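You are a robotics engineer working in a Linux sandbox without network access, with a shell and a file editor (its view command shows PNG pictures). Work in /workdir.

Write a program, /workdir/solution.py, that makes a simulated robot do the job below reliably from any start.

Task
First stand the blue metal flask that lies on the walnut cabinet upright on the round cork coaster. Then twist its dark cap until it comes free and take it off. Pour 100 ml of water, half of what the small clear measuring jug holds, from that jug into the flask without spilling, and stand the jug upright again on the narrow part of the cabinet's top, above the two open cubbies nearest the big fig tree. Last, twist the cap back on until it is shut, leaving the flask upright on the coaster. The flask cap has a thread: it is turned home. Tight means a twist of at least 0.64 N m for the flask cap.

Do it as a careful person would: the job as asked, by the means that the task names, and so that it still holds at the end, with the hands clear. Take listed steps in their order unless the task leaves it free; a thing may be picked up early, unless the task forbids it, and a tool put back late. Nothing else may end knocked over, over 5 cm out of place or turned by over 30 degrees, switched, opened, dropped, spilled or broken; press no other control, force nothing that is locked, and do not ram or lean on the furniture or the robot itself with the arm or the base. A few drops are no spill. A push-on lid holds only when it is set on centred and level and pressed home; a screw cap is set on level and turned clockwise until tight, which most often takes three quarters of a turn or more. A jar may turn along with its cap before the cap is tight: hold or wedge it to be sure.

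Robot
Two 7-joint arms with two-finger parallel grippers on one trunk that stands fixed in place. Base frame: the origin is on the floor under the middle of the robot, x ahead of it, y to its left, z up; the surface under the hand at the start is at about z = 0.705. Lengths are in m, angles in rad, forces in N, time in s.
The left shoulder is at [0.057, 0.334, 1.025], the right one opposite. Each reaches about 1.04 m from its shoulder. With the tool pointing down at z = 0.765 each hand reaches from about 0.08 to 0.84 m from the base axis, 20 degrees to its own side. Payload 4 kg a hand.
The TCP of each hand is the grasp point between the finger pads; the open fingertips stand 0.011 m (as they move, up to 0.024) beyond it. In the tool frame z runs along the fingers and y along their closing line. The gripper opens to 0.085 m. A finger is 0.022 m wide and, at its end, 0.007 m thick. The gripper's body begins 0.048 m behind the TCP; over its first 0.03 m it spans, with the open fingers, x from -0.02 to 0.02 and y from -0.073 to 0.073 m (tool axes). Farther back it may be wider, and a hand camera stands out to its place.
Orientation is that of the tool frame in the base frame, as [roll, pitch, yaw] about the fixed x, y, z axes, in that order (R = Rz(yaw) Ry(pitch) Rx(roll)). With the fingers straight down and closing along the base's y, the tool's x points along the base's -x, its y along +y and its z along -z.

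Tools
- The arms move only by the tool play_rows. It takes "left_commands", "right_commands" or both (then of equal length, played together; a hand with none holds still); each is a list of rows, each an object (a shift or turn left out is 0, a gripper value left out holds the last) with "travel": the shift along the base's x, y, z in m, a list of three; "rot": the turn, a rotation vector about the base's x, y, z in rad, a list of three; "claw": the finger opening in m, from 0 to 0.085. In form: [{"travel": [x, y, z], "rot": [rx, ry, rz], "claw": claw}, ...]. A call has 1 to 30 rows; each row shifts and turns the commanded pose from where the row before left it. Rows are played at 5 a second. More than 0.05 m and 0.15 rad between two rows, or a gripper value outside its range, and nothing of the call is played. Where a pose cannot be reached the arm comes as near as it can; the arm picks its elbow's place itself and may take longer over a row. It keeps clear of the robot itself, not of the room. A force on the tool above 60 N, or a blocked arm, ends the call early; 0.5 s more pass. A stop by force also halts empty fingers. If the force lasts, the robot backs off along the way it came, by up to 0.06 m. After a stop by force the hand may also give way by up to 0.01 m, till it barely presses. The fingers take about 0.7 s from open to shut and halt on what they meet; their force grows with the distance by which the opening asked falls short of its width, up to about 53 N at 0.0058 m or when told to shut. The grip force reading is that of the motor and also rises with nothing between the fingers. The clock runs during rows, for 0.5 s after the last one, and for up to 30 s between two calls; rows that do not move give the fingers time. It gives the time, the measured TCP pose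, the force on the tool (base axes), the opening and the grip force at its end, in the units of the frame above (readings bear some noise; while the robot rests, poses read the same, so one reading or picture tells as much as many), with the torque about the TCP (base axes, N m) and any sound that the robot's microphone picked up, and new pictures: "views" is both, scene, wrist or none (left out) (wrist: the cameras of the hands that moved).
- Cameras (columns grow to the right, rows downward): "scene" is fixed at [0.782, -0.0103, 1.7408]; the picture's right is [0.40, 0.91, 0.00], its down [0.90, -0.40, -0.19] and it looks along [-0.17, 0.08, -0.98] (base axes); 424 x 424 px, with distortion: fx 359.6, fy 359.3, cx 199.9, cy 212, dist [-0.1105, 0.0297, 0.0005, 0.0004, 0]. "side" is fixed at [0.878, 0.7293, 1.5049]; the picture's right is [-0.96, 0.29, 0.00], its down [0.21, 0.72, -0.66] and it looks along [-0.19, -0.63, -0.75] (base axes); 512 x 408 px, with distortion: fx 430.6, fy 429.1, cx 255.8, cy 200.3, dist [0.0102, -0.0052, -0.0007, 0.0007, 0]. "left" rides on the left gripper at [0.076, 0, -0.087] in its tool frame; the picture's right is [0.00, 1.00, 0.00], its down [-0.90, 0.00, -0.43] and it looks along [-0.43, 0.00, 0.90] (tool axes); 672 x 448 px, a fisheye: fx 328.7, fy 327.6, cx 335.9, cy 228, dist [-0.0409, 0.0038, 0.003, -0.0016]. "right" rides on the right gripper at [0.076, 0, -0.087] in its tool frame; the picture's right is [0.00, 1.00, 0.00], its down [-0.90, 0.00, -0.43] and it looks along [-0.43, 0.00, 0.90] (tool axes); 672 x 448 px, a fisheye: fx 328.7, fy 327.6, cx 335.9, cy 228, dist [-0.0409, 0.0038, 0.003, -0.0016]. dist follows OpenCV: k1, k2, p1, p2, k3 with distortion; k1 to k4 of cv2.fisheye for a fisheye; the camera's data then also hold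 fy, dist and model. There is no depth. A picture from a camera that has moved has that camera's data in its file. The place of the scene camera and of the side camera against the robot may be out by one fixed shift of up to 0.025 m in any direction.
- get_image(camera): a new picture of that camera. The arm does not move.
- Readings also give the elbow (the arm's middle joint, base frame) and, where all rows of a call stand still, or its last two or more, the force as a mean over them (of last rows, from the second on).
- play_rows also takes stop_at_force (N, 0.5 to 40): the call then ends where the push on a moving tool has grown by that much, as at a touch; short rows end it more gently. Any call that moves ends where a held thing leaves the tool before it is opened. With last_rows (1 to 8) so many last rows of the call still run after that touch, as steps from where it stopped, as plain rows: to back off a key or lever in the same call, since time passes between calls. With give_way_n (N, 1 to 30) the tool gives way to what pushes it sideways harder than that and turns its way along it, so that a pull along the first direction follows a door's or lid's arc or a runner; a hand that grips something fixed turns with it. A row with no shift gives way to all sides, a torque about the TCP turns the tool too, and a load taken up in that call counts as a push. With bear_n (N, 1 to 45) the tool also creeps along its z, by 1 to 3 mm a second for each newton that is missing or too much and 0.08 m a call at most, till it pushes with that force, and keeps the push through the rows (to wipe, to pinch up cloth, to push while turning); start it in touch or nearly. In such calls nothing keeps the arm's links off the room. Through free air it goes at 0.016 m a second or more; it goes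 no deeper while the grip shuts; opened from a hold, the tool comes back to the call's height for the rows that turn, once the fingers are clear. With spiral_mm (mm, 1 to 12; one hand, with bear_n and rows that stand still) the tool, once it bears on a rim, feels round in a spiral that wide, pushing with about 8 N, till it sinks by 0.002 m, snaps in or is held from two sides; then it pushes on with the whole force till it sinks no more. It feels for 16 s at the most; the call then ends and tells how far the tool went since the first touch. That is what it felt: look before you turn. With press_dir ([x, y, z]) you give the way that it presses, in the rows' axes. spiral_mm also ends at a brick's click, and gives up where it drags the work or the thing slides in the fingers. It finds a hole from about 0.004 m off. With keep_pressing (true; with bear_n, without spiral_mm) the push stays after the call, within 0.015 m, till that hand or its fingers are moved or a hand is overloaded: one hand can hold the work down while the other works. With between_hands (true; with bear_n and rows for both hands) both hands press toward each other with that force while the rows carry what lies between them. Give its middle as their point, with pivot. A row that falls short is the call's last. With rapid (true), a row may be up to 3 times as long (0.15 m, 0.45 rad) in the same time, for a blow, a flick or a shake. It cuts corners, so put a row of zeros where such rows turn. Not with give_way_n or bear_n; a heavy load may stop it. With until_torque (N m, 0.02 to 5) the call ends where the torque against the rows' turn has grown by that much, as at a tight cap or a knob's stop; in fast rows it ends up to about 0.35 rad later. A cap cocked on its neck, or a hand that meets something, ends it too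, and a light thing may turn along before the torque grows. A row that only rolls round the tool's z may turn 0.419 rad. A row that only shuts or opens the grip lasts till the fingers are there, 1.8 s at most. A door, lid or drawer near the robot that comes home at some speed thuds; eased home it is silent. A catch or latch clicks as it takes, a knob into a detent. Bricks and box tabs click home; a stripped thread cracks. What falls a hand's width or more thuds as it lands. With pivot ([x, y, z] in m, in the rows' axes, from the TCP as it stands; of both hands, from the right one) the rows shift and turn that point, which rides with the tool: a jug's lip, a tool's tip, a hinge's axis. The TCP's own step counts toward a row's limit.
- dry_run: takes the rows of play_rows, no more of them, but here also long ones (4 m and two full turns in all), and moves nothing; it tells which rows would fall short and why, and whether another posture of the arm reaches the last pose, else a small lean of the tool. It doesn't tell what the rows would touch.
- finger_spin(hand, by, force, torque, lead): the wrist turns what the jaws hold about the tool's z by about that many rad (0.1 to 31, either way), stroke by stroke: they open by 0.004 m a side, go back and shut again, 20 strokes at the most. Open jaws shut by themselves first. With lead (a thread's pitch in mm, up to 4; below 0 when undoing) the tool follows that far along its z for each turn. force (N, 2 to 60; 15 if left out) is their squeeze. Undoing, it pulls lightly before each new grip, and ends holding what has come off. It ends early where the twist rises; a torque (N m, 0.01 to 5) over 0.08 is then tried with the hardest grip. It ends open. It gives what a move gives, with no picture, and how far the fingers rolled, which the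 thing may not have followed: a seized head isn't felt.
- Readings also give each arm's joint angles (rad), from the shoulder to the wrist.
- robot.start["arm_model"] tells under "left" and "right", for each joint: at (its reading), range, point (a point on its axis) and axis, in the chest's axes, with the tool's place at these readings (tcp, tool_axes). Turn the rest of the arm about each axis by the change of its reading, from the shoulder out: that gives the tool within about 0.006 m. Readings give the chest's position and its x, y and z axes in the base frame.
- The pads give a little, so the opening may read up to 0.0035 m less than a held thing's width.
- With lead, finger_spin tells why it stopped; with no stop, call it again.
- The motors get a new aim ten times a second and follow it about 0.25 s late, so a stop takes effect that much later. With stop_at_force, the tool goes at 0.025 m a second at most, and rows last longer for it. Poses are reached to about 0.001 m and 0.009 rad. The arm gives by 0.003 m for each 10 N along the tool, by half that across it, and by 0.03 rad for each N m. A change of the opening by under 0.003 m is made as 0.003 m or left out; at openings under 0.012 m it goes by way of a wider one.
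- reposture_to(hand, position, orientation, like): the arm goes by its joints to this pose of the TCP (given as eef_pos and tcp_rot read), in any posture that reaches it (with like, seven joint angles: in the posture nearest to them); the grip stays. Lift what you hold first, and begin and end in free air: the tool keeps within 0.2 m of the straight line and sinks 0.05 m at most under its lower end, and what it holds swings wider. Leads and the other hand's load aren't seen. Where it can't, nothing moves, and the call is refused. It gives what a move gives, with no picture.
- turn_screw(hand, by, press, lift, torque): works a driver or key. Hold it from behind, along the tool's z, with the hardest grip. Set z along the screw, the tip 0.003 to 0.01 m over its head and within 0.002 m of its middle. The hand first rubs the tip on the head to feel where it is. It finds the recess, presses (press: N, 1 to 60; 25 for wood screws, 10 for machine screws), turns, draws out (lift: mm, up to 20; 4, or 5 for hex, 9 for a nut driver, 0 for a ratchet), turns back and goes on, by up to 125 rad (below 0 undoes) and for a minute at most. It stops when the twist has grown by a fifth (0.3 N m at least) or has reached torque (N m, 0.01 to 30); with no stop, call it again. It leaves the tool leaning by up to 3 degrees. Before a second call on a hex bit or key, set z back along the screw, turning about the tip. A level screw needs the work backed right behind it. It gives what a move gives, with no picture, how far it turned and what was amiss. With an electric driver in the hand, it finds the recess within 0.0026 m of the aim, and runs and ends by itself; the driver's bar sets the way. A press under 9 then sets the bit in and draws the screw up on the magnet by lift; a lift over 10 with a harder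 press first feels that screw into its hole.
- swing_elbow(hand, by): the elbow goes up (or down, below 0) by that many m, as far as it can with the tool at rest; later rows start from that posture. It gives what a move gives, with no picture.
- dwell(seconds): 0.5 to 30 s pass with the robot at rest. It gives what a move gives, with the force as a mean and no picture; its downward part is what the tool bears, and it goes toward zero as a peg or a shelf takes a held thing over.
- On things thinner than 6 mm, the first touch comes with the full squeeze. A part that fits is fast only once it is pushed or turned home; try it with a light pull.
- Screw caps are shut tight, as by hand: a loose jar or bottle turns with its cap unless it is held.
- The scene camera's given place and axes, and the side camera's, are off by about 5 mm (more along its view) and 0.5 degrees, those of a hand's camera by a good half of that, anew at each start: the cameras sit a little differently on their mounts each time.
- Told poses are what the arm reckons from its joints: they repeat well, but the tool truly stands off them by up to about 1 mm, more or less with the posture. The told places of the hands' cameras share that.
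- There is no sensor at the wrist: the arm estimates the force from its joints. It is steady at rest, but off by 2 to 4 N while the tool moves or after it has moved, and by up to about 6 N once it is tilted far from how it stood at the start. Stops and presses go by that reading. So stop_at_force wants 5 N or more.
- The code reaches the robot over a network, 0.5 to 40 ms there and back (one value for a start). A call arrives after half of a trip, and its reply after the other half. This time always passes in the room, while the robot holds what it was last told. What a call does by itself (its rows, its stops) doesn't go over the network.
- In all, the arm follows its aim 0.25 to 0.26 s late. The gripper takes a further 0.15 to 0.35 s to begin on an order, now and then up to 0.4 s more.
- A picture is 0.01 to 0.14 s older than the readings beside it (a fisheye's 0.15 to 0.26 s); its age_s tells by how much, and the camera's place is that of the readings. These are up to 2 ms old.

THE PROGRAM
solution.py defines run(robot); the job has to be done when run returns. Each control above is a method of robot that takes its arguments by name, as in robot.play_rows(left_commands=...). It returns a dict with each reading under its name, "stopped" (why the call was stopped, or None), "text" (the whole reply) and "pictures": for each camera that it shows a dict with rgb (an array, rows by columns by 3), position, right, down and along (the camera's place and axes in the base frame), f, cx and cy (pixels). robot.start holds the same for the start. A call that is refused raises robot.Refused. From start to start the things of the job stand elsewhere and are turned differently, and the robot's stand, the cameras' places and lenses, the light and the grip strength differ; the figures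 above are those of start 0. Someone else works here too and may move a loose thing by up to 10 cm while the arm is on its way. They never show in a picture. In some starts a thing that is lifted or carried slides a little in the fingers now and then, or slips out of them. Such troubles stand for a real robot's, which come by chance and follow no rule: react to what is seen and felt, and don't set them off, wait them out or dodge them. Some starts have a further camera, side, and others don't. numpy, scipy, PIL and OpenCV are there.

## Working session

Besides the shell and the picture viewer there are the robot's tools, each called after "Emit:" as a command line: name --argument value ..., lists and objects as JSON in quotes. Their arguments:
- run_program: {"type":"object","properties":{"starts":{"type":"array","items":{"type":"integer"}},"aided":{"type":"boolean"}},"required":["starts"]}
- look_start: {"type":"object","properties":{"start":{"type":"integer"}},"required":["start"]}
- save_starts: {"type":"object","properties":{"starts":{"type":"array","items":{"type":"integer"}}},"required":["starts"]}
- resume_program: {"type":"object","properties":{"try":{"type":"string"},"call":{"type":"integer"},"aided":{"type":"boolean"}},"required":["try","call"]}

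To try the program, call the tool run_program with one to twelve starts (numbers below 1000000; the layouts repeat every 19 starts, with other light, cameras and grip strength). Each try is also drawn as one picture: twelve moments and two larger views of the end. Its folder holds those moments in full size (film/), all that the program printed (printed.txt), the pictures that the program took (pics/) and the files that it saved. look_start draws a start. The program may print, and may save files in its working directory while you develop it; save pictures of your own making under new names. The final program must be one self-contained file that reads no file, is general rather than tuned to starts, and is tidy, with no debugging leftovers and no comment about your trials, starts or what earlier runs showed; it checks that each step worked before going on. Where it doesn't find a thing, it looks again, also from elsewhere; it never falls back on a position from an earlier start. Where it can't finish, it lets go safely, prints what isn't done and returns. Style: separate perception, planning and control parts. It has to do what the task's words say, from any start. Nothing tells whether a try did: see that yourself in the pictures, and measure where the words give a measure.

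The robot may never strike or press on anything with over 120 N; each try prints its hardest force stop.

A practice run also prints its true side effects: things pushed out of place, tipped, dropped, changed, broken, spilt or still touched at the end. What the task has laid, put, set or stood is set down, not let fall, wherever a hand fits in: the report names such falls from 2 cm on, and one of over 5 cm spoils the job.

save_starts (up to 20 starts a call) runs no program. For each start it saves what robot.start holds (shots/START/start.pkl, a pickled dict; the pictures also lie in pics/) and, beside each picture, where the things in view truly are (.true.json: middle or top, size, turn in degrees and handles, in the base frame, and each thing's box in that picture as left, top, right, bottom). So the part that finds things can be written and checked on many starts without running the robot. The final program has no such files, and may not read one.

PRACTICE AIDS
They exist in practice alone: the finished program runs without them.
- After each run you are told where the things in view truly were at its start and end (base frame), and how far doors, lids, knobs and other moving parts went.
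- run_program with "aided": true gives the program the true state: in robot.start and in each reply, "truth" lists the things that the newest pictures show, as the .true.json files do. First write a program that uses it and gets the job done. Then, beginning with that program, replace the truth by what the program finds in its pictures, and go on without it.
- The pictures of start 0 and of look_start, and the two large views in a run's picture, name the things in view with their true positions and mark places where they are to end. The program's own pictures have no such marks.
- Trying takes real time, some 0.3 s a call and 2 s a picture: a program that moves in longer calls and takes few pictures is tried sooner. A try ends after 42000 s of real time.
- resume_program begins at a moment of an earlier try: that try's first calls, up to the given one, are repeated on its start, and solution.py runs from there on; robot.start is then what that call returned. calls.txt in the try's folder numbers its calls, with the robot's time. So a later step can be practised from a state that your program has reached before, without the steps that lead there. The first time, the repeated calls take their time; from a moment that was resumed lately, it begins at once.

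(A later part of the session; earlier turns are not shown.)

```bash
cd /workdir && cat src/40_control* src/45_crew*
```

```text
# ----------------------------------------------------------------------------------------------
# Control: moving the arms and checking that they got there
# ----------------------------------------------------------------------------------------------

class Trouble(Exception):
    """A step did not work."""


class Refusal(Trouble):
    """The robot would not make a move; nothing has moved."""


# Paces: the largest shift (m) and turn (rad) of one row.
FREE, LOADED, LEVEL, NEAR = (0.045, 0.14), (0.03, 0.12), (0.02, 0.08), (0.012, 0.06)
CREEP, POURING = (0.003, 0.03), (0.005, 0.011)


def paced(keys, pace):
    """Poses for rows through the keys, easing in and out of each bend."""
    poses, run = [], [keys[0]]
    for A, B, C in zip(keys, keys[1:], [*keys[2:], None]):
        run.append(B)
        if C is None or np.linalg.norm(B[:3, 3] - A[:3, 3] - (C[:3, 3] - B[:3, 3])) > 0.005:
            ends = np.cumsum([0] + [max(np.divide(gap(*pair), pace)) + 1e-9 for pair in zip(run, run[1:])])
            if ends[-1] > 0.02:
                weights = np.minimum(1, 0.4 * (1 + np.arange(int(np.ceil(ends[-1] + 1.6)))))
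                weights = np.minimum(weights, weights[::-1])
                for s in np.cumsum(weights) / weights.sum() * ends[-1]:
                    i = min(np.searchsorted(ends, s), len(ends) - 1) - 1
                    poses.extend(between(run[i], run[i + 1], [(s - ends[i]) / (ends[i + 1] - ends[i])]))
            run = [B]
    return poses


class Arm:
    """One arm: its readings, the pose it was last told, and what it holds.

    engaged is the grip by which the fingers stand about a thing; grip is set only while they hold it.
    """

    def __init__(self, robot, hand, arms):
        self.robot, self.hand, self.arms = robot, hand, arms
        self.chain, self.calls = Chain(robot.start, hand), 0
        self.read(robot.start)
        self.aim, self.grip, self.engaged, self.taken_from = self.pose, None, None, None

    def read(self, reply):
        def reading(name):
            return np.array(reply[f"{self.hand}_{name}"], float)
        self.pose = pose(reading("eef_pos"), Rotation.from_euler("xyz", reading("tcp_rot")).as_matrix())
        self.q, self.opening = reading("joint angles"), float(reading("opening"))

    def call(self, control, **arguments):
        """Tells why the robot stopped, if it did; both arms then aim at where they are."""
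        try:
            reply = getattr(self.robot, control)(**arguments)
        except self.robot.Refused as refusal:
            raise Refusal(f"the {self.hand} arm refused {control}: {refusal}") from refusal
        self.calls += 1
        for arm in self.arms.values():
            arm.read(reply)
            if reply["stopped"]:
                arm.aim = arm.pose
        return reply["stopped"]

    @property
    def held(self):
        """Pose of the held thing."""
        return self.pose @ inverse(self.grip.tool)

    def misses(self, grip):
        """Whether the fingers have shut further than the thing would let them."""
        return self.opening < 0.6 * grip.width - 0.002

    def play(self, poses, **options):
        """One row to each pose; tells why the robot stopped, if it did."""
        poses = densify([self.aim, *poses], 0.049, 0.148)[1:]
        for k in range(0, len(poses), 30):
            part = [self.aim, *poses[k:k + 30]]
            rows = [{"travel": (B[:3, 3] - A[:3, 3]).tolist(), "rot": rotation_between(A, B).tolist()}
                    for A, B in zip(part, part[1:])]
            stopped = self.call("play_rows", **{self.hand + "_commands": rows}, **options)
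            self.aim = self.pose if stopped else part[-1]
            if self.grip and self.misses(self.grip):
                thing, self.grip = self.grip.thing, None
                raise Trouble(f"the {thing} slipped out of the {self.hand} hand")
            if stopped:
                return stopped
        return None

    def go(self, keys, pace, **options):
        return self.play(paced([self.aim, *keys], pace), **options)

    def check_arrival(self, distance, angle):
        if differs(self.pose, self.aim, distance, angle):
            self.go([self.pose], NEAR)
            self.aim = self.pose
            raise Trouble(f"the {self.hand} hand did not get where it should")

    def move(self, keys, pace):
        """Goes through the keys and makes sure of the last."""
        stopped = self.go(keys, pace)
        if stopped:
            raise Trouble(f"the {self.hand} hand was {stopped}")
        self.check_arrival(0.015, 0.08)
        if differs(self.pose, keys[-1], 0.0018, 0.02):
            self.aim = self.pose
            self.go(keys[-1:], NEAR)

    def lower(self, T, force):
        """Creeps down to T unless something bears the hand up first; a stop counts once it is felt twice."""
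        stop = np.inf
        while self.go([T], CREEP, stop_at_force=force) and stop - self.pose[2, 3] > 0.003:
            stop = self.pose[2, 3]
            if stop - T[2, 3] < 0.006:
                break

    def feel_for_hole(self):
        """Presses down lightly and circles until the held thing sinks."""
        self.play([self.aim] * 3, bear_n=10, spiral_mm=6, press_dir=(-UP).tolist())
        self.aim = self.pose

    def reposture(self, stops, goal):
        """Goes by the joints through these postures, in pieces short enough to keep to the checked path."""
        ahead = [q for a, b in zip(stops, stops[1:]) for q in np.linspace(a, b, 2 + int(np.abs(b - a).max() / 1.6))[1:]]
        while ahead:
            T = self.chain.forward(ahead[0][None])[0][0] if len(ahead) > 1 else goal
            try:
                stopped = self.call("reposture_to", hand=self.hand, position=T[:3, 3].tolist(), like=ahead[0].tolist(),
                                    orientation=Rotation.from_matrix(T[:3, :3]).as_euler("xyz").tolist())
            except Refusal:
                if np.abs(ahead[0] - self.q).max() < 0.4:
                    raise
                ahead.insert(0, (ahead[0] + self.q) / 2)
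                continue
            self.aim = self.pose if stopped else T
            if stopped:
                raise Trouble(f"the {self.hand} arm was {stopped}")
            ahead.pop(0)

    def claw(self, opening):
        if abs(opening - self.opening) > 0.002:
            self.call("play_rows", **{self.hand + "_commands": [{"claw": opening}]})

    def enter(self, grip, T):
        """Brings the open fingers about a thing."""
        self.engaged = grip
        self.move([grip.before(T), T], NEAR)

    def close(self):
        """Shuts the fingers; True if they hold something of the right width."""
        self.claw(0.0)
        holds = self.opening < self.engaged.width + 0.007 and not self.misses(self.engaged)
        self.grip = self.engaged if holds else None
        return holds

    def release(self):
        self.grip = None
        self.claw(self.engaged.opening)

    def let_go(self):
        """Opens the fingers and draws them back."""
        self.release()
        grip, self.engaged = self.engaged, None
        self.move([grip.before(self.aim)], NEAR)

    def wait(self, seconds):
        self.call("dwell", seconds=seconds)

    def swing(self, foot, yaws, rise, step, **options):
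        """Turns the hand about the axis of a flask with its foot here, from one yaw to another, rising on the way."""
        count = max(2, int(np.ceil(abs(yaws[1] - yaws[0]) / step)))
        tool = (self.grip or self.engaged).tool
        poses = [cap_seat(standing(foot + f * rise * UP, yaws[0] + f * (yaws[1] - yaws[0]))) @ tool
                 for f in np.arange(1, count + 1) / count]
        stopped = self.play(poses, **options)
        self.check_arrival(0.015, 0.25)
        return stopped
# ----------------------------------------------------------------------------------------------
# Control: both arms with their eyes
# ----------------------------------------------------------------------------------------------

class Crew:
    """Moving about, looking for things, taking them and setting them down."""

    def __init__(self, robot):
        self.arms = {}
        self.arms.update({hand: Arm(robot, hand, self.arms) for hand in HANDS})
        self.eyes, self.world = Eyes(robot, self.arms), None

    def partner(self, arm):
        return self.arms[other(arm.hand)]

    def nearest(self, point):
        return sorted(self.arms.values(), key=lambda arm: span(arm.chain.shoulder, point))

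    def planner(self, arm, past_partner=False):
        """Plans leave out the other arm, which makes way, unless it is at work or they are to go past it."""
        partner = self.partner(arm)
        if not past_partner and not partner.engaged:
            return Planner(arm.chain, self.world)
        bodies = arm_bodies(partner.chain, partner.q, partner.opening, partner.grip if self.hangs(partner) else None)
        return Planner(arm.chain, self.world, bodies)

    def hangs(self, arm):
        """Whether the hand holds something that nothing else bears."""
        thing = arm.grip and arm.grip.thing
        return bool(thing) and getattr(self.world, thing) is None and not (thing == "cap" and self.world.capped)

    # Moving about

    def make_way(self, arm, route):
        """Sends the other arm aside if this arm's route comes near it; False if it finds no way."""
        partner = self.partner(arm)
        swept = arm_bodies(arm.chain, route.postures[::3], FULL_OPEN, route.legs[-1].load)
        own = arm_bodies(partner.chain, partner.q, partner.opening)
        gaps = np.linalg.norm(own[:, None, :3] - swept[:, :3], axis=2) - own[:, 3:] - swept[:, 3]
        return bool(partner.engaged) or gaps.min() > 0.06 or self.stand_by(partner, swept)

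    def travel(self, arm, routes, make_way=True):
        """Goes to the start of the first of these routes to which there is a way; None if there is none."""
        for route in routes:
            if make_way and not self.make_way(arm, route):
                continue
            way = self.planner(arm, True).transit(arm.q, arm.aim, route, arm.opening, arm.grip)
            if way:
                (out, postures, back), pace = way, LOADED if arm.grip else FREE
                arm.move(out, pace)
                with contextlib.suppress(Refusal):
                    if postures:
                        arm.reposture(postures, back[0])
                        arm.move(back, pace)
                    return route
        return None

    def travel_to(self, arm, routes, what):
        route = self.travel(arm, routes)
        if route is None:
            raise Trouble(f"the {arm.hand} hand finds no way to {what}")
        return route

    def onward(self, arm, routes, what, enough=6, suits=lambda route: True):
        """The best of these routes from the posture that the arm is in, if possible one that suits."""
        routes = best_routes(arm.chain, routes, arm.q, enough=enough)
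        for route in itertools.chain(filter(suits, routes), routes):
            if self.make_way(arm, route):
                return route
        raise Trouble(f"the {arm.hand} hand finds no way to {what}")

    def look_at(self, arm, target, distances, dips, outward=0.0, keep_off=None):
        planner = self.planner(arm, True)
        if keep_off is not None:
            planner.bodies = np.concatenate([planner.bodies, keep_off + [0, 0, 0, 0.05]])
        looks = itertools.chain(*(planner.looks(target, d, dips, outward, arm.opening) for d in distances))
        return self.travel(arm, best_routes(arm.chain, looks, near=arm.q, enough=10), False) is not None

    def stand_by(self, arm, keep_off=None):
        """Takes a hand out of the way, to where its camera sees the coaster and what stands on it."""
        distances = max(0.5, span(self.world.seat, arm.chain.shoulder) - 0.5) + np.array([0, 0.12, 0.25, 0.4])
        return any(self.look_at(arm, self.world.seat, distances, (48, 38, 58, 28), rad(outward), keep_off)
                   for outward in (45, 70, 20))

    # Looking

    def sees(self, camera, thing, anywhere=False):
        """Looks for a thing with one camera. From afar, only a clear change of its place is taken over."""
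        found, known = self.eyes.locate(thing, self.world, camera, anywhere), getattr(self.world, thing)
        if found is None:
            return False
        doubt = 0.025 if camera == "scene" else 0.012 * (self.eyes.distance(camera, found) > 0.48)
        if known is None or not doubt or differs(found, known, doubt, 14 * doubt):
            setattr(self.world, thing, found)
        return True

    def glance(self):
        """Checks from above that what was left on the top is still in its place."""
        for thing in ("flask", "jug", "cap"):
            if getattr(self.world, thing) is not None:
                self.sees("scene", thing)
        if self.world.flask is None or span(self.world.flask[:3, 3], self.world.seat) > 0.03:
            self.sees("scene", "coaster")

    def find(self, thing, *arms):
        """Looks for a thing from where these hands and the scene camera are, and then from elsewhere."""
        if not any(self.sees(camera, thing) for camera in (*(arm.hand for arm in arms), "scene")):
            self.search(thing)

    def look_closely(self, thing):
        """Measures a thing, and the coaster with it, from close by."""
        middle = apply(getattr(self.world, thing), 0.09 * UP)
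        for arm in self.nearest(middle):
            if self.look_at(arm, middle, (0.30, 0.38, 0.46), (65, 55, 45)):
                self.find(thing, arm)
                self.sees(arm.hand, "coaster")
                return

    def search(self, thing):
        """Goes round with a free hand's camera: to where the thing was last seen, then over the whole top."""
        known, cabinet = getattr(self.world, thing), self.world.cabinet
        targets = [cabinet.point(*spot) for spot in ((0, -0.2), (0, 0.12), (-0.3, -0.45))]
        for target in targets if known is None else [known[:3, 3], *targets]:
            for arm in self.nearest(target):
                if not arm.engaged and self.look_at(arm, target + 0.05 * UP, (0.42, 0.55, 0.7), (60, 45, 35)):
                    if self.sees(arm.hand, thing, True) or self.sees("scene", thing, True):
                        return
        raise Trouble(f"the {thing} is not to be seen")

    def gauge(self):
        """The water (ml) in the standing jug, once two low looks through its wall agree on it; else None."""
        readings = []
        for outward in rad([0, 30, -30, 50]):
            middle = apply(self.world.jug, 0.04 * UP)
            arms = self.nearest(middle)
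            arm = next((arm for arm in arms if self.look_at(arm, middle, (0.23, 0.29), (24, 19), outward)), None)
            seen = arm and self.sees(arm.hand, "jug") and self.eyes.gauge(self.world, arm.hand)
            if seen:
                earlier = min(readings, key=lambda reading: abs(reading - seen), default=np.inf)
                if abs(earlier - seen) < 6:
                    return (earlier + seen) / 2
                readings.append(seen)
        return None

    def track(self, arm):
        """Measures how the held thing sits in the fingers."""
        seen = self.eyes.track(arm.grip.thing, self.world, arm, HANDS if arm.grip.thing == "jug" else [arm.hand])
        if seen is not None:
            arm.grip = arm.grip.slid_to(inverse(seen) @ arm.pose)

    # Taking and setting down

    def take(self, arm, thing, plan):
        """Goes to a thing, looks whether it is still there, and grips it; plan() offers the routes."""
        for attempt in range(5):
            route, planned = self.travel_to(arm, plan(), f"the {thing}"), getattr(self.world, thing)
            arm.claw(route.grip.opening)
            if not self.sees(arm.hand, thing) and attempt < 2:
                self.search(thing)
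                continue
            place = getattr(self.world, thing)
            if differs(planned, place, 0.015, rad(10)):
                self.glance()
                continue
            arm.enter(route.grip, place @ inverse(planned) @ route.legs[0].keys[-1])
            if arm.close():
                setattr(self.world, thing, None)
                arm.taken_from = arm.held
                return route
            arm.let_go()
        raise Trouble(f"the {thing} could not be gripped")

    def lift(self, arm):
        """Raises the held thing off the top, a little away from the wall, and sees how it hangs."""
        if arm.held[2, 3] < TOP_Z + 0.02:
            arm.move([shifted(arm.aim, 0.03 * UP - 0.005 * self.world.cabinet.back)], NEAR)
        self.track(arm)

    def set_down(self, arm, goal):
        """Lowers the held thing, which hangs over its goal, until it is borne there; the hand keeps hold.

        A stop higher up than expected is believed only when it comes again on a new try.
        """
        thing = arm.grip.thing
        self.track(arm)
        for leeway in (0.008, 0.04, 0.04):
            arm.move([shifted(goal @ arm.grip.tool, 0.035 * UP)], NEAR)
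            arm.lower(shifted(goal @ arm.grip.tool, -0.002 * UP), 10)
            self.track(arm)
            if abs(lean(arm.held) - lean(goal)) < rad(4) and arm.held[2, 3] < goal[2, 3] + leeway:
                setattr(self.world, thing, settled(thing, arm.held, self.world))
                return
        raise Trouble(f"the {thing} does not come to stand")

    def carry(self, arm, goals, what, leave=True, **choice):
        """Takes the held thing to one of these goals and stands it there."""
        self.lift(arm)
        route = self.onward(arm, self.planner(arm).puts(arm.grip, arm.held, goals, leave), what, **choice)
        arm.move(route.legs[0].keys[1:-1], LEVEL)
        self.set_down(arm, route.goal)
        if leave:
            arm.let_go()

    def unload(self, arm):
        """Frees a hand; what hangs in it is stood where it came from, or else on a free spot."""
        if self.hangs(arm) and arm.held[2, 3] < TOP_Z + 0.25:
            with contextlib.suppress(Trouble):
                arm.move([shifted(arm.aim, 0.04 * UP)], NEAR)
        if self.hangs(arm):
            thing = arm.grip.thing
            spots = sorted(self.planner(arm).free_spots(thing, 0.07), key=lambda spot: span(spot, arm.pose[:3, 3]))
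            sources = [] if arm.taken_from is None else [arm.taken_from]
            self.carry(arm, sources + spots[:30], f"a place for the {thing}")
        elif arm.engaged:
            arm.let_go()
```

```bash
cd /workdir && cat src/50_job*
```

```text
# ----------------------------------------------------------------------------------------------
# The job
# ----------------------------------------------------------------------------------------------

POUR_ML, LEEWAY_ML, GAUGE_ML = 100.0, 12.0, 8.0
LEAD, THREAD = 0.004 / (2 * np.pi), rad(450)
TIGHT_NM = 1.1


class Job(Crew):
    """The steps of the job. The worker holds the flask and pours; the twister sees to the cap."""

    STEPS, TROUBLES = 45, 12

    def __init__(self, robot):
        super().__init__(robot)
        self.worker = self.twister = None
        self.shared = self.shut = False
        self.filled, self.poured, self.pourings = None, 0.0, 0
        self.unscrewed = 0.0

    def run(self):
        troubles, upset = 0, False
        for _ in range(self.STEPS):
            try:
                step = self.survey if self.world is None else self.recover if upset else self.next_step()
                if step is None:
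                    break
                step()
                upset = False
            except Trouble as trouble:
                print(f"Trouble: {trouble}.")
                troubles, upset = troubles + 1, True
                if troubles == self.TROUBLES:
                    break

    def next_step(self):
        """What is to be done next, as things stand now."""
        self.glance()
        if self.filled is None:
            return self.measure_fill
        if not self.shared:
            return self.share_out
        if not self.on_coaster():
            return self.stand_flask
        if not self.has_water():
            return self.open_flask if self.world.capped else self.pour
        if not self.jug_is_away():
            return self.move_jug_away
        return None if self.shut else self.shut_flask

    def on_coaster(self):
        flask = self.world.flask
        return flask is not None and not lies(flask) and span(flask[:3, 3], self.world.seat) < 0.013

    def has_water(self):
        return self.poured > POUR_ML - LEEWAY_ML or self.pourings > 2

    def jug_is_away(self):
        return self.world.jug is not None and self.world.cabinet.margin(self.world.jug[:3, 3], True) > JUG_RIM_R

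    def undone(self):
        seen = self.world is not None and self.world.coaster is not None
        done = {"stand the flask on the coaster": seen and self.on_coaster(),
                "take off its cap": seen and (self.pourings or not self.world.capped),
                "pour 100 ml into it": abs(self.poured - POUR_ML) < LEEWAY_ML,
                "stand the jug on the narrow top": self.pourings and self.jug_is_away(),
                "shut the flask again": self.shut}
        return [part for part, is_done in done.items() if not is_done]

    def clear_hands(self):
        """Sets down what the hands hold and takes them away from the things."""
        arms = sorted(self.arms.values(), key=lambda arm: arm is self.worker)
        with contextlib.suppress(Trouble):
            self.unload(arms[0])
        for arm in arms[::-1]:
            self.unload(arm)
        for arm in arms:
            self.stand_by(arm)

    def recover(self):
        self.clear_hands()
        for thing in ("flask", "jug"):
            self.find(thing, *self.arms.values())
        self.sees("scene", "coaster")
        if self.world.cap is None and not lies(self.world.flask) and self.unscrewed > THREAD / 2:
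            self.world.capped = self.eyes.capped(self.world, HANDS)
        for thing in ("jug", "flask"):
            self.look_closely(thing)
        self.shared = False
        if not self.world.capped:
            self.bring_cap_back()

    def wind_down(self):
        for _ in range(2):
            with contextlib.suppress(Trouble):
                if self.world is not None and self.world.coaster is not None:
                    self.clear_hands()
                break
        if self.undone():
            print(f"Not done: {'; '.join(self.undone())}.")

    # Survey, and who does what

    def survey(self):
        cabinet = self.eyes.cabinet()
        if cabinet is None:
            for arm in self.arms.values():
                arm.move([shifted(arm.aim, (-0.05, 0.0, 0.04))], FREE)
            raise Trouble("the cabinet is not to be seen")
        self.world = World(cabinet)
        try:
            for thing in [thing for thing in ("coaster", "flask", "jug") if not self.sees("scene", thing)]:
                self.search(thing)
            for thing in ("jug", "flask"):
                self.look_closely(thing)
            self.eyes.refine(self.world)
        except Trouble:
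            self.world = None
            raise

    def twist_plans(self, world, worker, elsewhere=True):
        """Ways for one hand to hold the flask, on the coaster if possible, that let the other get at the cap."""
        holding, chain = Planner(worker.chain, world), self.partner(worker).chain
        stations = [None]
        if elsewhere:
            spots = holding.free_spots("flask", 0.07)
            awkward = np.maximum(*(np.abs(span(spots, c.shoulder) - 0.7) for c in (worker.chain, chain)))
            stations += list(spots[np.argsort(awkward)[:8]])
        for station in stations:
            plans = []
            for hold in best_routes(worker.chain, holding.holds(station), near=worker.q, enough=5):
                bodies = arm_bodies(worker.chain, hold.postures[-1], hold.grip.width)
                twisting = Planner(chain, world.but(flask=hold.goal), bodies)
                twists = best_routes(chain, twisting.twists(CAP_GRIPS), enough=4)
                takes = twisting.cap_takes(twist.grip for twist in twists)
                if twists and (world.cap is None or best_routes(chain, takes, enough=1)):
                    hold.score += twists[0].score
                    plans.append(hold)
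            if plans:
                return ranked(plans)
        return []

    def share_out(self):
        """Picks the worker, and moves the jug first if it is in the way or out of the worker's reach."""
        stood = self.world.but(flask=standing(self.world.seat), capped=True, cap=None)
        middle = (self.world.seat + self.world.jug[:3, 3]) / 2
        arms = sorted(self.nearest(middle), key=lambda arm: arm is not self.worker)
        for elsewhere, worker in itertools.product((False, True), arms):
            self.worker, self.twister, self.shared = worker, self.partner(worker), True
            pourer = Planner(worker.chain, stood.but(capped=False))
            if self.twist_plans(stood, worker, elsewhere):
                if self.has_water() or best(pourer.pours(), 1) or best(pourer.stagings(pourer), 1):
                    return
            for arm in [] if self.has_water() else arms:
                for move in itertools.islice(Planner(arm.chain, self.world).stagings(pourer), 3):
                    if self.twist_plans(stood.but(jug=move.goal), worker, elsewhere):
                        return self.stage_jug(arm, pourer)
        self.shared = False
        raise Trouble("the things are out of reach")

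    def stage_jug(self, arm, pourer):
        """Stands the jug where the worker can take it by the handle and pour."""
        route = self.take(arm, "jug", lambda: ranked(self.planner(arm).stagings(pourer), 3))
        self.carry(arm, [route.goal], "a better place for the jug")
        self.find("jug", arm)

    # The flask

    def stand_flask(self):
        plans = {arm: best(Planner(arm.chain, self.world).flask_moves()) for arm in self.arms.values()}
        able = [arm for arm in plans if plans[arm]]
        if not able:
            raise Trouble("the flask is out of reach")
        arm = max(able, key=lambda arm: plans[arm].score + 0.5 * (arm is self.twister))
        self.stand_by(self.partner(arm))
        self.take(arm, "flask", lambda: ranked(self.planner(arm).flask_moves()))
        if lies(arm.held):
            route = self.onward(arm, self.planner(arm).stand_ups(arm.grip, arm.held), "the coaster")
            arm.move([key for leg in route.legs[:2] for key in leg.keys[1:]], LOADED)
        self.onto_coaster(arm)

    def onto_coaster(self, arm):
        self.glance()
        self.sees(self.partner(arm).hand, "coaster")
        self.carry(arm, [self.world.seat], "the coaster")
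        self.find("flask", arm)
        self.sees(arm.hand, "coaster")

    def hold_flask(self):
        """The worker grips the flask, and takes it to where the twister can work if that is not the coaster."""
        worker = self.worker
        self.stand_by(self.twister)
        route = self.take(worker, "flask", lambda: self.twist_plans(self.world, worker))
        if len(route.legs) > 1:
            self.carry(worker, [route.goal], "a place that both hands reach", leave=False)
        self.world.flask = settled("flask", worker.held, self.world)

    def leave_flask(self):
        """The twister makes way, and the worker lets go of the flask on the coaster."""
        self.stand_by(self.twister)
        if span(self.world.flask[:3, 3], self.world.seat) > COASTER_R:
            self.world.flask = None
            self.onto_coaster(self.worker)
        else:
            self.worker.let_go()
            self.find("flask", self.worker)

    # The cap

    def twist_routes(self, grips):
        """The worker never stands quite as it was planned, and may use up some of the margin."""
        planner = self.planner(self.twister)
        planner.bodies = planner.bodies - [0, 0, 0, 0.008]
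        return best_routes(self.twister.chain, planner.twists(grips), near=self.twister.q)

    def reach_cap_on_flask(self):
        """Brings the twister's fingers about the cap; gives the flask's foot and the yaws of the strokes."""
        twister = self.twister
        route = self.travel_to(twister, self.twist_routes(CAP_GRIPS), "the cap")
        twister.claw(FULL_OPEN)
        self.sees(twister.hand, "flask")
        foot = self.world.flask[:3, 3]
        twister.enter(route.grip, cap_seat(standing(foot + self.cap_rise(), route.yaws[0])) @ route.grip.tool)
        return foot, route.yaws

    def cap_rise(self):
        return LEAD * np.clip(self.unscrewed, 0, THREAD) * UP

    def grip_cap(self):
        if not self.twister.close():
            raise Trouble("the cap is not on the flask")

    def cap_is_loose(self):
        """Pulls the cap a little, and sees whether the flask in the other hand comes along."""
        twister, rest, apart = self.twister, self.twister.aim, self.twister.pose[2, 3] - self.worker.pose[2, 3]
        twister.go([shifted(rest, 0.008 * UP)], CREEP)
        if twister.pose[2, 3] - self.worker.pose[2, 3] - apart > 0.0058:
            return True
        twister.go([rest], CREEP)
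        return False

    def unscrew(self, foot, yaws):
        """Turns the cap, stroke by stroke, until it comes free, and stands it on the top."""
        twister, (low, high) = self.twister, yaws
        for _ in range(int(3 * THREAD / (high - low))):
            self.grip_cap()
            twister.swing(foot + self.cap_rise(), (low, high), LEAD * (high - low), 0.13)
            self.unscrewed += high - low
            if self.unscrewed > 0.6 * THREAD and self.cap_is_loose():
                break
            twister.release()
            twister.swing(foot + self.cap_rise(), (high, low), 0.0, 0.14)
        else:
            raise Trouble("the cap does not come off")
        self.world.capped, self.unscrewed, twister.taken_from = False, THREAD, None
        self.take_cap_away(foot, (high, low))

    def cap_over(self, foot, height, yaw):
        """The twister's pose that holds the cap this high over its seat."""
        return cap_seat(standing(foot + height * UP, yaw)) @ self.twister.grip.tool

    def take_cap_away(self, foot, yaws):
        """Lifts the cap, makes sure that it hangs clear of the neck, and stands it on the top."""
        twister = self.twister
        twister.move([self.cap_over(foot, 0.05, yaws[0])], NEAR)
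        twister.swing(foot + 0.05 * UP, yaws, 0.0, 0.14)
        self.track(twister)
        twister.move([self.cap_over(foot, 0.05, yaws[1])], NEAR)
        twister.move([shifted(twister.aim, -0.10 * level(yaws[1]))], LOADED)
        routes = best_routes(twister.chain, self.planner(twister).cap_puts(twister.grip), near=twister.q)
        self.set_down(twister, self.travel_to(twister, routes, "a place for the cap").goal)
        twister.let_go()
        self.find("cap", twister)

    def bring_cap_back(self):
        """Moves a cap that has strayed to a spot that is handy for the twister, if a hand can get at it."""
        with contextlib.suppress(Trouble):
            self.find("cap", *self.arms.values())
        spots = self.planner(self.twister).cap_spots()
        if self.world.cap is None or span(self.world.cap[:3, 3], spots[0]) < 0.1:
            return
        for arm in (self.twister, self.worker):
            if best(self.planner(arm).cap_moves(spots), 1):
                self.take(arm, "cap", lambda: ranked(self.planner(arm).cap_moves(spots), 4))
                self.carry(arm, spots, "a place for the cap")
                return self.find("cap", arm)

    def open_flask(self):
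        self.hold_flask()
        self.unscrew(*self.reach_cap_on_flask())
        self.leave_flask()

    def fetch_cap(self):
        """Takes the cap from the top to beside the flask's neck; gives the yaws of the strokes."""
        twister = self.twister
        grips = [route.grip for route in self.twist_routes(CAP_GRIPS)]
        grips = sorted(set(grips), key=grips.index)
        for _ in range(4):
            self.take(twister, "cap",
                      lambda: best_routes(twister.chain, self.planner(twister).cap_takes(grips), near=twister.q))
            twister.move([shifted(twister.aim, 0.1 * UP)], LEVEL)
            self.track(twister)
            if not twister.grip.has_slid:
                break
            self.unload(twister)
        else:
            raise Trouble("the cap keeps sliding in the fingers")
        routes = [route.reversed() for route in self.twist_routes([twister.grip])]
        return self.travel_to(twister, routes, "the flask").yaws

    def set_cap_on(self, foot, yaws):
        """Lowers the cap over the neck, feeling for it if it meets the rim; tells whether it sits on the thread."""
        twister, (low, high) = self.twister, yaws

        def sits():
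            return twister.held[2, 3] < cap_seat(standing(foot + self.cap_rise()))[2, 3] + 0.007
        self.track(twister)
        twister.move([self.cap_over(foot, 0.05, low)], LEVEL)
        twister.swing(foot + 0.05 * UP, (low, high), 0.0, 0.14)
        self.track(twister)
        if twister.grip.has_slid:
            return False
        twister.move([self.cap_over(foot, 0.03, high)], NEAR)
        twister.lower(self.cap_over(foot, LEAD * THREAD - 0.003, high), 8)
        if not sits():
            twister.feel_for_hole()
        return sits()

    def screw(self, foot, yaws):
        """Turns the cap, which the twister holds at the end of a stroke, until two strokes in a row stop."""
        twister, (low, high), stops = self.twister, yaws, 0
        while stops < 2:
            if self.unscrewed < -2 * THREAD:
                raise Trouble("the cap does not get tight")
            limit = TIGHT_NM if self.unscrewed > -0.3 * THREAD else 0.75 * TIGHT_NM
            start = foot + self.cap_rise() - 0.001 * UP
            drop = LEAD * np.clip(self.unscrewed, 0, high - low)
            stopped = twister.swing(start, (high, low), -drop, 0.08, until_torque=limit)
            yaw = high - wrap(high - bearing(twister.held[:3, 0]))
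            self.unscrewed -= high - yaw
            stops = (stops + 1 if high - yaw < rad(25) else 1) if stopped else 0
            twister.release()
            twister.swing(foot + self.cap_rise(), (yaw, high if stops < 2 else low), 0.0, 0.14)
            if stops < 2:
                self.grip_cap()

    def shut_flask(self):
        twister = self.twister
        if not self.world.capped:
            self.find("cap")
        self.hold_flask()
        if self.world.capped:
            foot, yaws = self.reach_cap_on_flask()
            twister.swing(foot + self.cap_rise(), yaws, 0.0, 0.14)
            self.grip_cap()
        for attempt in itertools.count():
            if self.world.capped:
                self.screw(foot, yaws)
                if self.unscrewed < 0.5 * THREAD:
                    break
                print("The cap got stiff too soon and is taken off again.")
                self.unscrew(foot, yaws)
            if attempt == 4:
                raise Trouble("the cap does not go on")
            yaws = self.fetch_cap()
            self.sees(twister.hand, "flask")
            foot = self.world.flask[:3, 3]
            self.world.capped = self.set_cap_on(foot, yaws)
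            if not self.world.capped:
                self.take_cap_away(foot, yaws[::-1])
        self.shut = True
        twister.let_go()
        self.leave_flask()

    # The water

    def measure_fill(self):
        """The jug is said to hold twice the amount to pour; a clearly different reading overrules that."""
        self.filled = 2 * POUR_ML
        seen = self.gauge()
        if seen and abs(seen - self.filled) > GAUGE_ML:
            self.filled = seen

    def pour(self):
        worker, twister = self.worker, self.twister
        if not best(self.planner(worker).pours(), 1):
            return self.stage_jug(worker, self.planner(worker))
        self.take(worker, "jug", lambda: ranked(self.planner(worker).pours(), 24))
        self.lift(worker)
        route = self.onward(worker, self.planner(worker).tilts(worker.grip, worker.held), "pour")
        swept = arm_bodies(worker.chain, route.postures[::3], FULL_OPEN, worker.grip)
        target = apply(self.world.flask, MOUTH_H * UP) - 0.03 * level(route.azimuth)
        self.look_at(twister, target, (0.28, 0.34, 0.42, 0.52), (50, 40, 60, 30), rad(35), swept)
        self.watch_flask()
        worker.move(route.legs[0].keys[1:], LEVEL)
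        self.tip(route.azimuth)
        self.put_jug_away(worker)

    def watch_flask(self):
        before = self.world.flask
        if not self.sees(self.twister.hand, "flask"):
            self.sees("scene", "flask")
        if differs(before, self.world.flask, 0.012, 0.5):
            raise Trouble("the flask is no longer where it was")

    def tip(self, azimuth):
        """Tips the jug till it keeps no more than it is to keep, waits for the stream to end, and rights it."""
        worker = self.worker

        def keys(*tilts):
            return [pouring_pose(self.world.flask, azimuth, tilt) @ worker.grip.tool for tilt in tilts]
        to_keep = self.filled - POUR_ML
        steepest, brim = tilt_keeping(to_keep), tilt_keeping(self.filled - self.poured) - rad(4)
        self.track(worker)
        worker.move(keys(0, rad(20), rad(40), POUR_READY), LEVEL)
        try:
            self.watch_flask()
            self.track(worker)
            worker.move(keys(POUR_READY), NEAR)
            self.pourings += 1
            rows = paced([worker.aim, *keys(brim)], LEVEL) + paced(keys(brim, steepest), POURING)
            if worker.play(rows):
                raise Trouble("the jug met something while it poured")
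            worker.move(keys(steepest), POURING)
            worker.wait(2.5)
            self.poured, self.eyes.water = POUR_ML, height_of(to_keep)
        finally:
            if worker.grip:
                worker.go(keys(POUR_READY, rad(40), rad(20), 0), LEVEL)

    def put_jug_away(self, arm):
        def leaves_room(route):
            return self.twist_plans(self.world.but(jug=route.goal), self.worker, False)
        self.carry(arm, self.planner(arm).jug_spots(), "the narrow top", enough=20, suits=leaves_room)
        self.find("jug", arm)
        left = self.gauge()
        if left:
            self.poured = self.filled - left

    def move_jug_away(self):
        for arm in self.nearest(self.world.jug[:3, 3]):
            if best(self.planner(arm).jug_moves(), 1):
                self.take(arm, "jug", lambda: ranked(self.planner(arm).jug_moves(), 4))
                return self.put_jug_away(arm)
        raise Trouble("the jug is out of reach")


def run(robot):
    job = Job(robot)
    try:
        job.run()
    finally:
        job.wind_down()
```

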